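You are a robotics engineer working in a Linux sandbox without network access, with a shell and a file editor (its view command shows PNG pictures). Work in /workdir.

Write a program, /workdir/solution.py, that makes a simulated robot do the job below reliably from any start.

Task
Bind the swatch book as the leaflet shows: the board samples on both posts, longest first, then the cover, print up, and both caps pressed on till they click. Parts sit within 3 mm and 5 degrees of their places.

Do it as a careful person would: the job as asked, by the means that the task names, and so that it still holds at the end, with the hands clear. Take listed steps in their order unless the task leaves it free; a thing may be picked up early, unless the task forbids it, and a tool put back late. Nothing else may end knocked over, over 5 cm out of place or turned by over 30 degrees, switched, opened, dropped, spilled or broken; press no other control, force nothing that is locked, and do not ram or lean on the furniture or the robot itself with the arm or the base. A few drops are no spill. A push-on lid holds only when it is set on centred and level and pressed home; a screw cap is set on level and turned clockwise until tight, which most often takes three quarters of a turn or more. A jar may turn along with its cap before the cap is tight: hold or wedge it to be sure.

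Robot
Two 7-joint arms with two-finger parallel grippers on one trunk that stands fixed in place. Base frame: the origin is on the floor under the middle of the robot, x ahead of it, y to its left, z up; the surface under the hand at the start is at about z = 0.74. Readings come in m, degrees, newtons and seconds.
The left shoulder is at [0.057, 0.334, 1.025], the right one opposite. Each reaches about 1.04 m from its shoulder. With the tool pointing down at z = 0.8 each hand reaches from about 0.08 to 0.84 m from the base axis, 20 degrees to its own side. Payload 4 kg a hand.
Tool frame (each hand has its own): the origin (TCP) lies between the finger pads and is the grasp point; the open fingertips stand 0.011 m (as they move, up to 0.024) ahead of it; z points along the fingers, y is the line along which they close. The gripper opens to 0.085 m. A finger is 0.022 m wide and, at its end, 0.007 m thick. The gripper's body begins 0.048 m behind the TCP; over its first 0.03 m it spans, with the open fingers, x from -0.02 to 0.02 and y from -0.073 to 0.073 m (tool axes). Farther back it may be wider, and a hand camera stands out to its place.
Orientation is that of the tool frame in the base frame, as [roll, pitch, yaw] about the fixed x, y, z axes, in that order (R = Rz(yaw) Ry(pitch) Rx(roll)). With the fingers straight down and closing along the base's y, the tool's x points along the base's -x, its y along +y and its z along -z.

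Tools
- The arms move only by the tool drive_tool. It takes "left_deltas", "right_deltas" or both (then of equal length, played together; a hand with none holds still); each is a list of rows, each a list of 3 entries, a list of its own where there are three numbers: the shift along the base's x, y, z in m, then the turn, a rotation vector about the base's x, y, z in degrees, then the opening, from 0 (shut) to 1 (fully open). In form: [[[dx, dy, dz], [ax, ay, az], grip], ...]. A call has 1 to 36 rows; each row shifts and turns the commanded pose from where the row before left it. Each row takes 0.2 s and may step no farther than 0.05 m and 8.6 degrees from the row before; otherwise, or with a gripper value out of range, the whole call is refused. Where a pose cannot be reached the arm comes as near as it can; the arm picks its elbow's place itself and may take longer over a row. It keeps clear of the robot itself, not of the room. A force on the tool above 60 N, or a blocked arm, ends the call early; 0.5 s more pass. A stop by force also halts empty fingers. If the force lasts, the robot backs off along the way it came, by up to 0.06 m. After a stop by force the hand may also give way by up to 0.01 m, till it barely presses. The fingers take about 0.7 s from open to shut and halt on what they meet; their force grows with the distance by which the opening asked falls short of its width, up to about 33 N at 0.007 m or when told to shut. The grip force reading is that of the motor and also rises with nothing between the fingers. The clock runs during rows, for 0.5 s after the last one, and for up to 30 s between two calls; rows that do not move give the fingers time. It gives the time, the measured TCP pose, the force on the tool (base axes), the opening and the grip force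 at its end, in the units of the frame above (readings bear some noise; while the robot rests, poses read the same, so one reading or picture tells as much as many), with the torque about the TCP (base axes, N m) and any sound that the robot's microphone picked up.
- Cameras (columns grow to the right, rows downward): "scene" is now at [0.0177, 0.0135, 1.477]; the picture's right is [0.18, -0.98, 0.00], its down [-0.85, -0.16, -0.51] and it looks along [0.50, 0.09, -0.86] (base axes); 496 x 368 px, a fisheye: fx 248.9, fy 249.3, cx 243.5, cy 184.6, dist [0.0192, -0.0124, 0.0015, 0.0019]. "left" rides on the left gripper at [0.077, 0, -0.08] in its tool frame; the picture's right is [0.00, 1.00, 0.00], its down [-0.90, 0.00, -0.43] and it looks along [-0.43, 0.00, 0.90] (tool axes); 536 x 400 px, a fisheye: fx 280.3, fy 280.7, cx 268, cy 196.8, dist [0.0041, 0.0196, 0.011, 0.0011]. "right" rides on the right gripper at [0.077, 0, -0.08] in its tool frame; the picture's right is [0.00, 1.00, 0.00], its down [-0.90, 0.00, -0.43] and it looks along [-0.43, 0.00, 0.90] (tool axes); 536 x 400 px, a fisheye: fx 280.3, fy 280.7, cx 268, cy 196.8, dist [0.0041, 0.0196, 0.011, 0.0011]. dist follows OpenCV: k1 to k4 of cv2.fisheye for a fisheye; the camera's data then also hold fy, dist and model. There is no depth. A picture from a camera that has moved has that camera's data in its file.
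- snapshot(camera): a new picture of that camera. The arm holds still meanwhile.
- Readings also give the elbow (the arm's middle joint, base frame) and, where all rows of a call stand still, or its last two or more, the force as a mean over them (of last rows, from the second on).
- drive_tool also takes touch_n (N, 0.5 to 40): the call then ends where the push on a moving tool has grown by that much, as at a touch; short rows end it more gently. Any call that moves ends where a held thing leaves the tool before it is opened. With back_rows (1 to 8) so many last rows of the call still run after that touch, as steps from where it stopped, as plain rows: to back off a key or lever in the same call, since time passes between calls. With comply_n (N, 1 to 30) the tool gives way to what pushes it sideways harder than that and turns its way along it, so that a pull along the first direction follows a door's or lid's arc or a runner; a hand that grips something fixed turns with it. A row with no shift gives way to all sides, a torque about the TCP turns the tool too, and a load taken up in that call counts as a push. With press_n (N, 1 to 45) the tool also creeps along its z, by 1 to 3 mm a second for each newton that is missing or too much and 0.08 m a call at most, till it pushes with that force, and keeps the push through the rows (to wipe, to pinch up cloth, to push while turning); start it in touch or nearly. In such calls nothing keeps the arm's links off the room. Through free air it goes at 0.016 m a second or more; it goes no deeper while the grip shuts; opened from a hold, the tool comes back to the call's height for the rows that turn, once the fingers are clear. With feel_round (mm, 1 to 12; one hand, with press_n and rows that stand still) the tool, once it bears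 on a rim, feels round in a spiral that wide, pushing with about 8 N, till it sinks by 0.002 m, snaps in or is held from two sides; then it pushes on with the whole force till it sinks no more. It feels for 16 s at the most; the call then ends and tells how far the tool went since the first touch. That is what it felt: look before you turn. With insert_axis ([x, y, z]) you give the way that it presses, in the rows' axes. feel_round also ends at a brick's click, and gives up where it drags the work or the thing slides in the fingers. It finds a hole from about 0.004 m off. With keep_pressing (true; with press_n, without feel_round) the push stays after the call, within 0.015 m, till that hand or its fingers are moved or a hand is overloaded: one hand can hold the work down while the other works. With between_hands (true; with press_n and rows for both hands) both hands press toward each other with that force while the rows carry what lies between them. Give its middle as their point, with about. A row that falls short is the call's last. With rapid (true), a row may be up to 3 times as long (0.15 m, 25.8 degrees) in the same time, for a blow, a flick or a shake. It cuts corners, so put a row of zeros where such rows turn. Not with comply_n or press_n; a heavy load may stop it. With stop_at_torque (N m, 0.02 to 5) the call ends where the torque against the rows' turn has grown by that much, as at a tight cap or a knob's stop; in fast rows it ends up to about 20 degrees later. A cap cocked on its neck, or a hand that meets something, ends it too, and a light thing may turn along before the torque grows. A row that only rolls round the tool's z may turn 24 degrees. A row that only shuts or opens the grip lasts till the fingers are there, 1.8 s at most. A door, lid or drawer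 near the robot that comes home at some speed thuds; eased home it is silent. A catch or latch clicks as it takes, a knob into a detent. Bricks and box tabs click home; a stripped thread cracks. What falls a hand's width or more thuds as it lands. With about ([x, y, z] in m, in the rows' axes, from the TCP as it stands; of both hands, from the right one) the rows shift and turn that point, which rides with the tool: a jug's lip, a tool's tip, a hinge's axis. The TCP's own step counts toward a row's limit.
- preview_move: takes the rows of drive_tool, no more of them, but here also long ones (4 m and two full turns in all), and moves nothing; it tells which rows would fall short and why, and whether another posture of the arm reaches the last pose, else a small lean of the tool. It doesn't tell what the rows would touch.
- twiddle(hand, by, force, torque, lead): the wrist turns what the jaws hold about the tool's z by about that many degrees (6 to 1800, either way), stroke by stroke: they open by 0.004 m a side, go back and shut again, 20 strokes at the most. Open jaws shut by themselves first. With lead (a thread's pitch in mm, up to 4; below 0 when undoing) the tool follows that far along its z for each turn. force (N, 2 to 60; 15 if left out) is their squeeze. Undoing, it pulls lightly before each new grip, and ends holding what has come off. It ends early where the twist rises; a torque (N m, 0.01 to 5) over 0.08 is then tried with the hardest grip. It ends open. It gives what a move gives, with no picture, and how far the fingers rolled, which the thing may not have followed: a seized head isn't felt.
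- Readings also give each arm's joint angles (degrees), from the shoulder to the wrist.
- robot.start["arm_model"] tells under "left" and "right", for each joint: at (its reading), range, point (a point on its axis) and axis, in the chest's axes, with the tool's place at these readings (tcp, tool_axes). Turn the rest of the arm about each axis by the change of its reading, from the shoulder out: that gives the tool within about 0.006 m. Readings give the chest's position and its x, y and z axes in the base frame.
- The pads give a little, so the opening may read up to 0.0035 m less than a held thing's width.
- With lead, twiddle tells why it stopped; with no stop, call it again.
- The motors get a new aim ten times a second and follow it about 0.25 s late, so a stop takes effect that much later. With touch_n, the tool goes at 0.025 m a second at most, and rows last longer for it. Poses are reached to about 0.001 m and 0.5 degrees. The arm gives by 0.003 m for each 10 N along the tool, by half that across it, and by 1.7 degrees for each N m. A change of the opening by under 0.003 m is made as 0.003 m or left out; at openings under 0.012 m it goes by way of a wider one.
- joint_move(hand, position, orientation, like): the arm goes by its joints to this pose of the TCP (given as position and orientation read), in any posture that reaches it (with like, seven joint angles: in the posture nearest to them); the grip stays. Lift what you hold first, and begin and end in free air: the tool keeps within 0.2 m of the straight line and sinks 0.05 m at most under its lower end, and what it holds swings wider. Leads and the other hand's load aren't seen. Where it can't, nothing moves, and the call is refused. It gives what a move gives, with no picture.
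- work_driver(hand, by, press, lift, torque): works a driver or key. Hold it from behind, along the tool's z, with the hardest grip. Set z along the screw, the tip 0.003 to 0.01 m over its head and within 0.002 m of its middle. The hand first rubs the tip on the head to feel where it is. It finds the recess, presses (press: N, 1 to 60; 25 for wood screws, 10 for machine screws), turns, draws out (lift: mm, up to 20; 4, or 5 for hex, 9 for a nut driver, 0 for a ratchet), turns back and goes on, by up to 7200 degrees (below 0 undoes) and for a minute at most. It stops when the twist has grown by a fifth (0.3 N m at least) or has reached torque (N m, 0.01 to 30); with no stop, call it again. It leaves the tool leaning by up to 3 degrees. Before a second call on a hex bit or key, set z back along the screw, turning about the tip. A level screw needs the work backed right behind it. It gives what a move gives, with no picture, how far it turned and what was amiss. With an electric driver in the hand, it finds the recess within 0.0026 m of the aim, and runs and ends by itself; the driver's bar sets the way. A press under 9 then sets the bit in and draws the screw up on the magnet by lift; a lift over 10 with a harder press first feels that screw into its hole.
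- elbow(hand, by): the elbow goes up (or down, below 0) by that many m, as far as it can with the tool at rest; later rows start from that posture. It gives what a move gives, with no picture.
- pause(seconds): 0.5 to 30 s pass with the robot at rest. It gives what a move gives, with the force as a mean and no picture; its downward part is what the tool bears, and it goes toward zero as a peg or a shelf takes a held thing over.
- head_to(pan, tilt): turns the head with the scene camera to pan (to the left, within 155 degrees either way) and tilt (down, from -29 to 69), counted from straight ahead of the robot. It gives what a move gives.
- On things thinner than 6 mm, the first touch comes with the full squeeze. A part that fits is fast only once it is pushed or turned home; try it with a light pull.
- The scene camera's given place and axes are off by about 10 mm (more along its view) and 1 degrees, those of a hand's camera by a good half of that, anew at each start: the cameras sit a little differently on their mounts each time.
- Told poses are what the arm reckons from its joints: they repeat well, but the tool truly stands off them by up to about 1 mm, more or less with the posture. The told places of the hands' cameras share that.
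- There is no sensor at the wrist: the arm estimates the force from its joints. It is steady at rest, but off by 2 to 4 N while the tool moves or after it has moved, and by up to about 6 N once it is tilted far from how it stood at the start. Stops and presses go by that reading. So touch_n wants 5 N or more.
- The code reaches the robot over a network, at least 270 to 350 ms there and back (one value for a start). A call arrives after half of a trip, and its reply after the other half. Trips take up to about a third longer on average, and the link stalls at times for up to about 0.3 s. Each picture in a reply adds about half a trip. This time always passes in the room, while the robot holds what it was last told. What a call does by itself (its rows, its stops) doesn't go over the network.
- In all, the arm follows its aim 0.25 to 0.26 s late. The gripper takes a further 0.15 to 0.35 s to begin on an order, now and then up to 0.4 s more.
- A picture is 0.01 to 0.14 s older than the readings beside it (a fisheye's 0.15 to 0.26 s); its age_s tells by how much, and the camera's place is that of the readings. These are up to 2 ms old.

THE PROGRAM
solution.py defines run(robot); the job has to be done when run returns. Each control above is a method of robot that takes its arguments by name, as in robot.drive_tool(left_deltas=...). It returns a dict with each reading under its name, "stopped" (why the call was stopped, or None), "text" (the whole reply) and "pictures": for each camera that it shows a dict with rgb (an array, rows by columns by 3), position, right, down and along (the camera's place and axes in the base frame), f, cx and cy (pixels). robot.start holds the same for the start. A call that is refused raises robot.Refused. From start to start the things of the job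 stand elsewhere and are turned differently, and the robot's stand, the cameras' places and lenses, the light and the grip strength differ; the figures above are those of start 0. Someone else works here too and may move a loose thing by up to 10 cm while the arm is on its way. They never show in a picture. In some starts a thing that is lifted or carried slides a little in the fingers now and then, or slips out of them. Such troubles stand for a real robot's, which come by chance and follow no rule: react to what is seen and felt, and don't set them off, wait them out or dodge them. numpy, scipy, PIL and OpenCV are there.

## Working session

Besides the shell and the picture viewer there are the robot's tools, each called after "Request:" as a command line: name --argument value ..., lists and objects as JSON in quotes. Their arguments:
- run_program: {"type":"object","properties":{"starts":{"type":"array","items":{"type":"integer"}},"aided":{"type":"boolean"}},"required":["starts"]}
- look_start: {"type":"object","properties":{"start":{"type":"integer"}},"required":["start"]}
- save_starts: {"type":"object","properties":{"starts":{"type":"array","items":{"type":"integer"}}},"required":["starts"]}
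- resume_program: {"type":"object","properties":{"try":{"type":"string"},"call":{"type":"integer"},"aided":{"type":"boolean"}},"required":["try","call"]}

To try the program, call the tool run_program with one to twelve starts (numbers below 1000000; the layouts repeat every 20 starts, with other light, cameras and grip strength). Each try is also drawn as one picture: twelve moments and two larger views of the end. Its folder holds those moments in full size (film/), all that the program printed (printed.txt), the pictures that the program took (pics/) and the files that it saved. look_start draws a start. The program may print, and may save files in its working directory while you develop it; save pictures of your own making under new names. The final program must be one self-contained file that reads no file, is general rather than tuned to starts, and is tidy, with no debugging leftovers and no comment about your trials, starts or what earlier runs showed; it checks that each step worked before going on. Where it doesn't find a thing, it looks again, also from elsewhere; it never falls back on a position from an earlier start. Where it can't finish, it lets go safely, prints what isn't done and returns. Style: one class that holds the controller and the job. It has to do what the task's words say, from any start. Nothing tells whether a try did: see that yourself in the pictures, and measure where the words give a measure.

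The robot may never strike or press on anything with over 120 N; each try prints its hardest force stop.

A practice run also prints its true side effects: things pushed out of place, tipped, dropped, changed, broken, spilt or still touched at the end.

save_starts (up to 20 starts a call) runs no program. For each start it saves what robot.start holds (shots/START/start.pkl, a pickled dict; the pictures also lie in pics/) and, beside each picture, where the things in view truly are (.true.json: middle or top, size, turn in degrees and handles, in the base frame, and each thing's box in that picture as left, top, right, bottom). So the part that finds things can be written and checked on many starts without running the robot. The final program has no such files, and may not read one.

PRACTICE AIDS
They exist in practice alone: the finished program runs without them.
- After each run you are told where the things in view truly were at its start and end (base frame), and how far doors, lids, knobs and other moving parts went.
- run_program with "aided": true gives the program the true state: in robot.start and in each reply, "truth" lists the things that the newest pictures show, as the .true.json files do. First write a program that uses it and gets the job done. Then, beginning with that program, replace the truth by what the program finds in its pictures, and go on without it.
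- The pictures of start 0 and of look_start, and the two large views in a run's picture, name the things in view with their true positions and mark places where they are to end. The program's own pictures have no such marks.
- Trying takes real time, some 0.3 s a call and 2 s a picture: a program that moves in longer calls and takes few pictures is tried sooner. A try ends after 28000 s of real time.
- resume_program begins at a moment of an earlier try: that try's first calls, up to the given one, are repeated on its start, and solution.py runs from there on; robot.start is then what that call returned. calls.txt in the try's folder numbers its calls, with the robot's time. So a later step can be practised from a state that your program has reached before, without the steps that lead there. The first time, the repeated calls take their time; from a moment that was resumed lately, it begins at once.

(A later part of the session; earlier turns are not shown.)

View /workdir/dev/v/last.png

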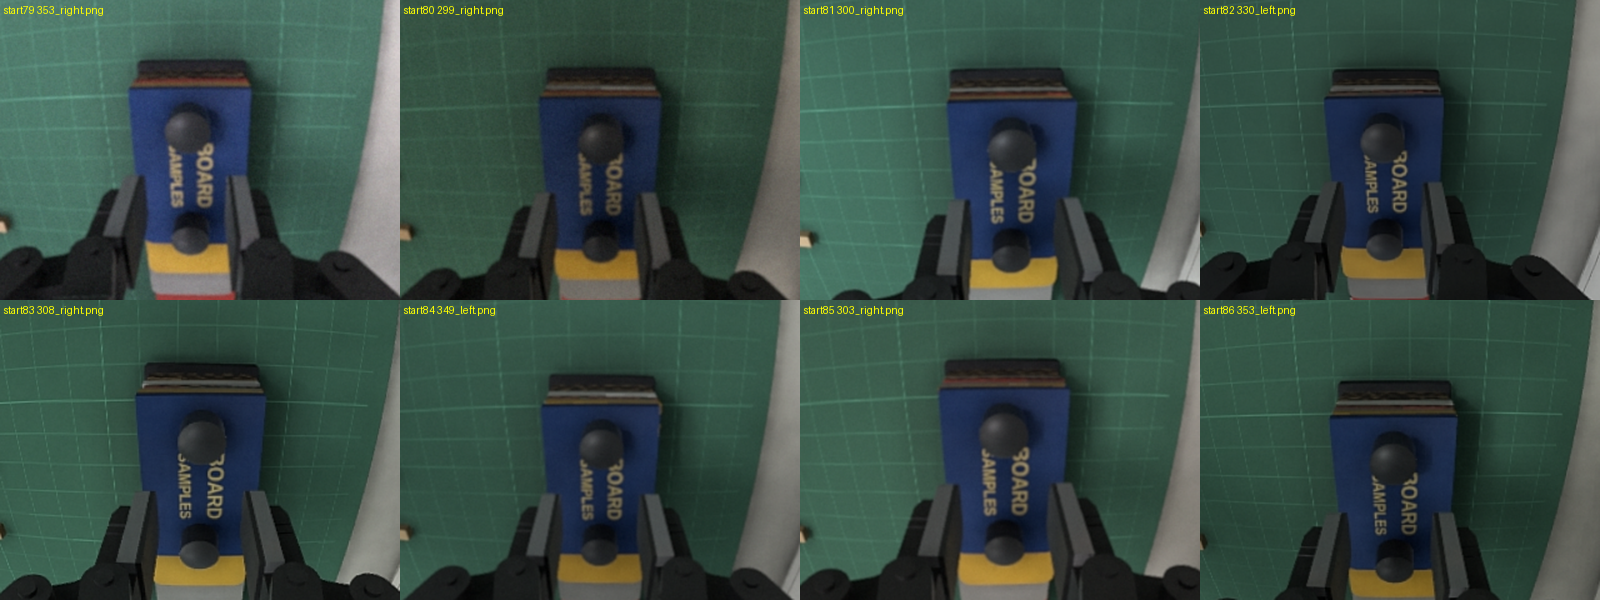

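View /workdir/dev/v/s79.png

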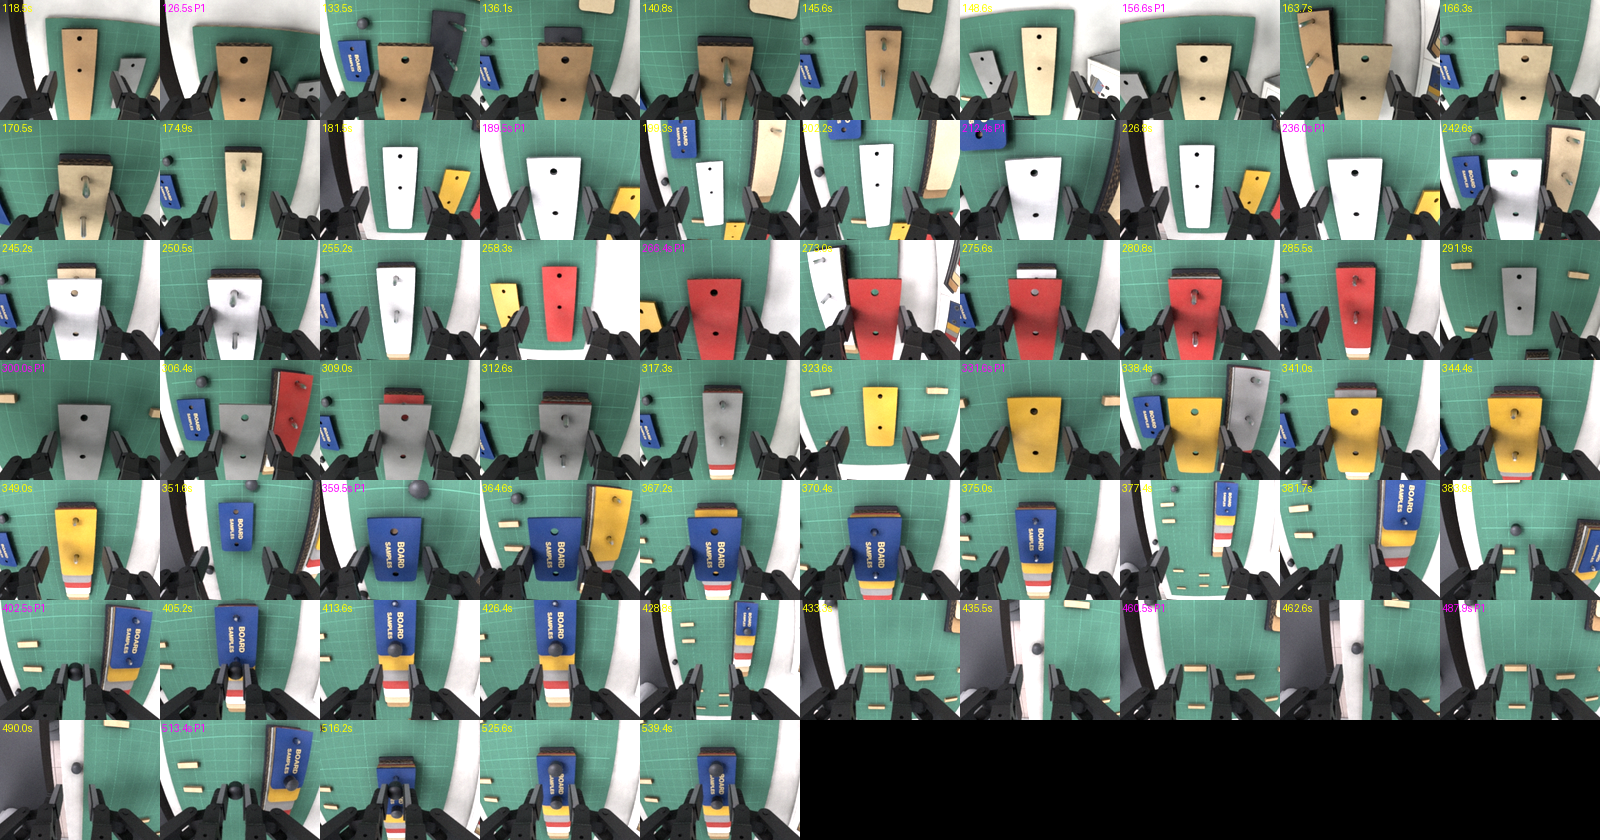

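View /workdir/dev/v/s82.png

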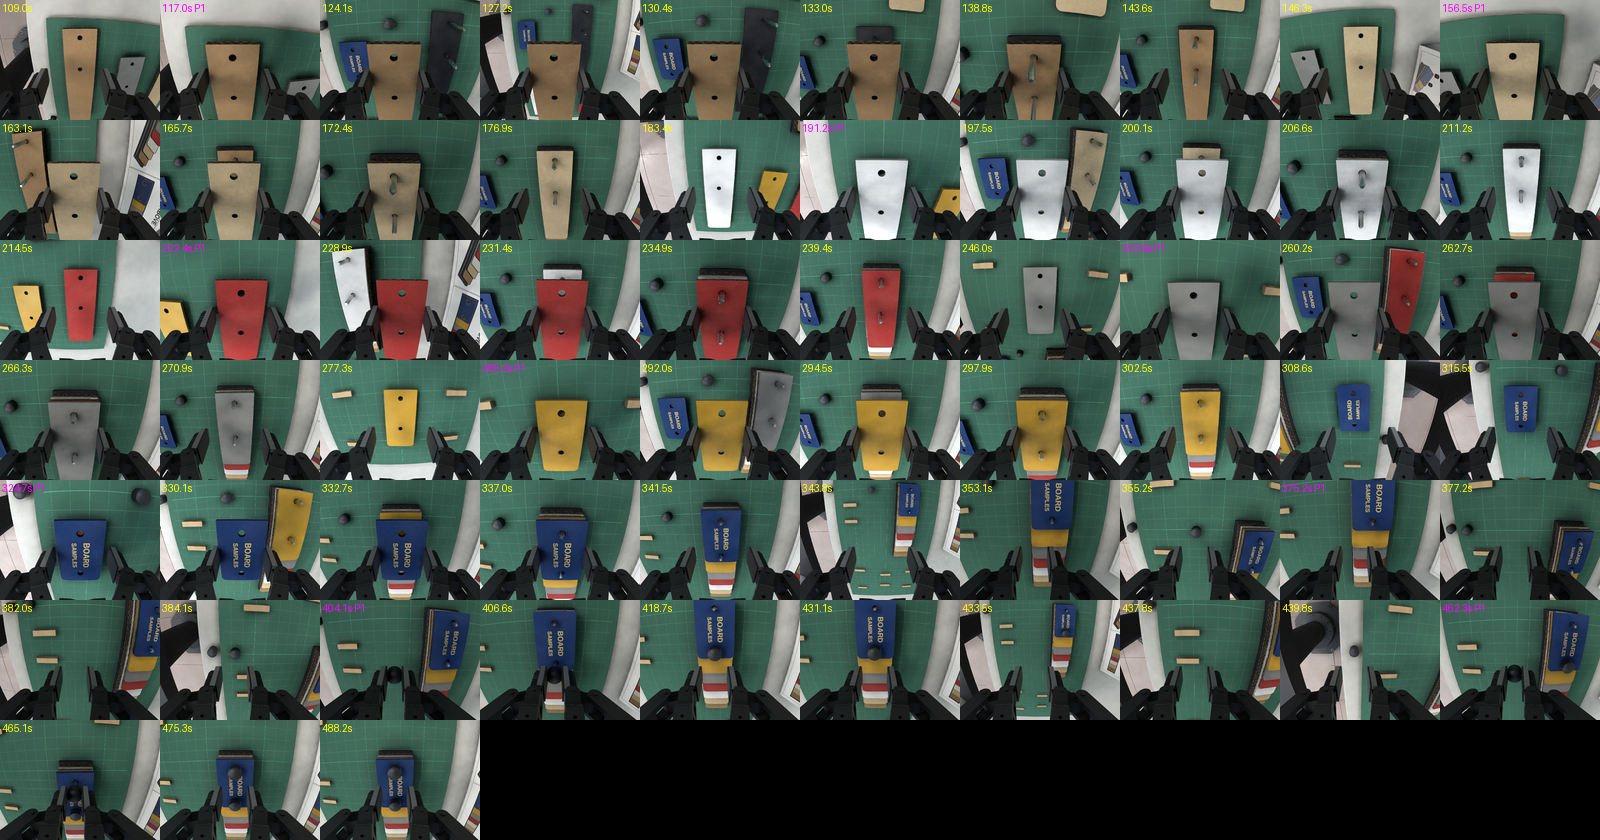

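View /workdir/dev/v/s84.png

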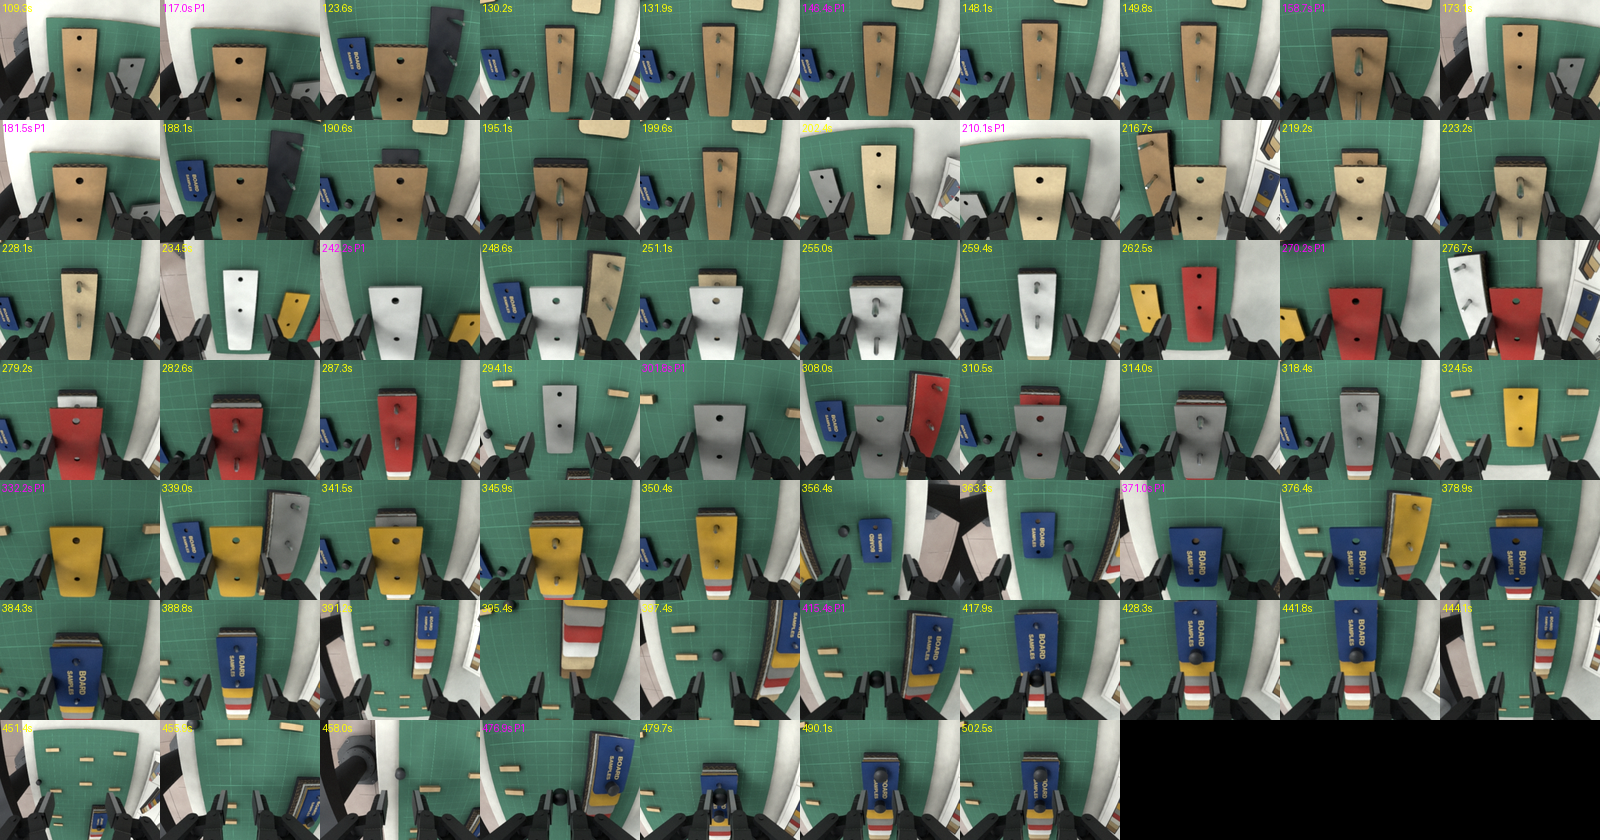

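View /workdir/dev/v/s86.png

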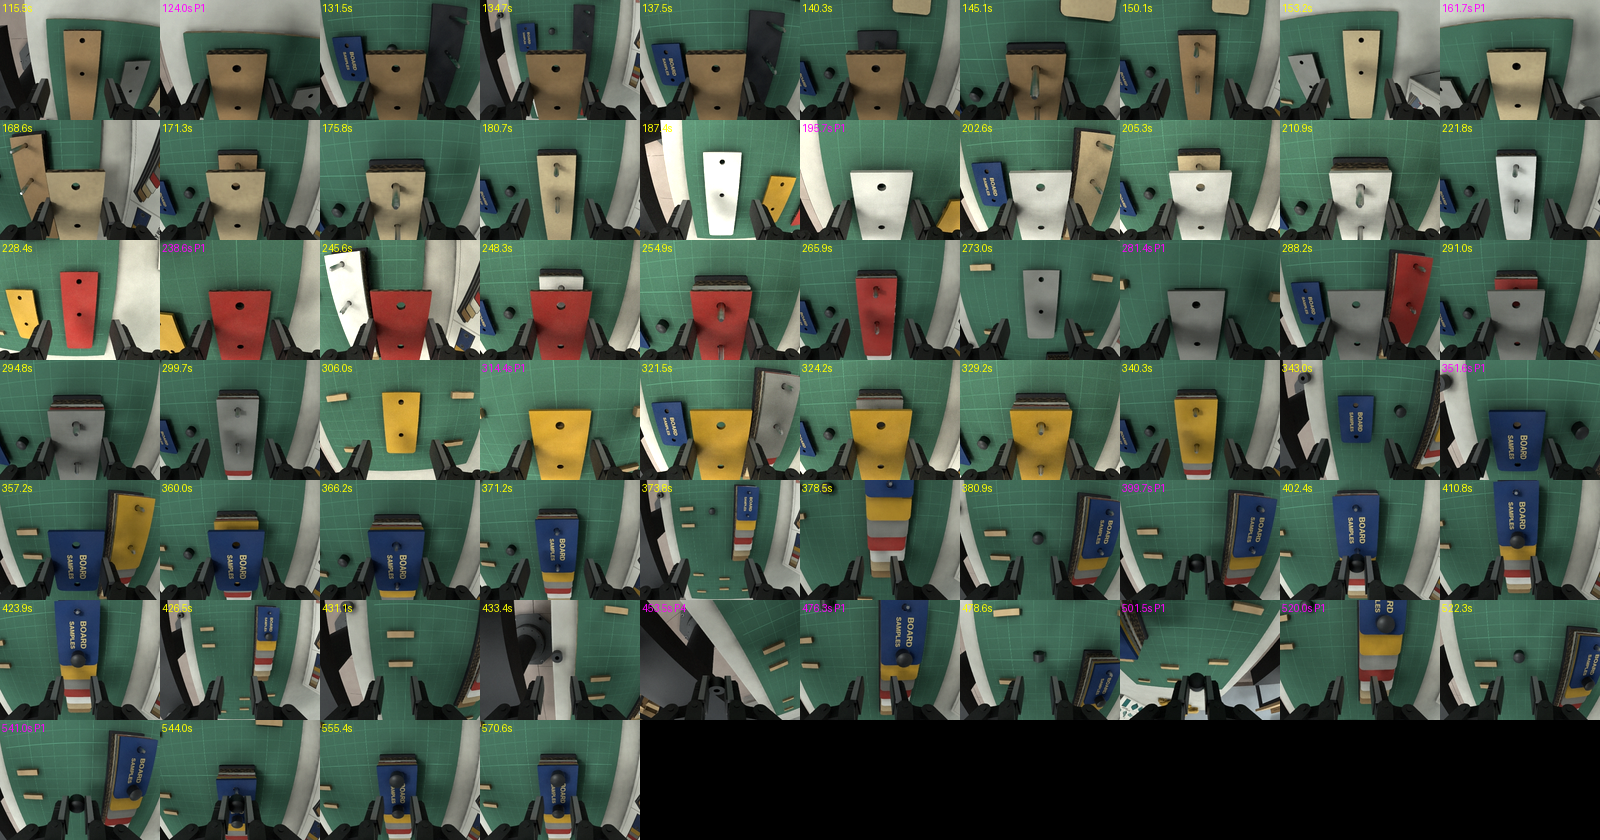

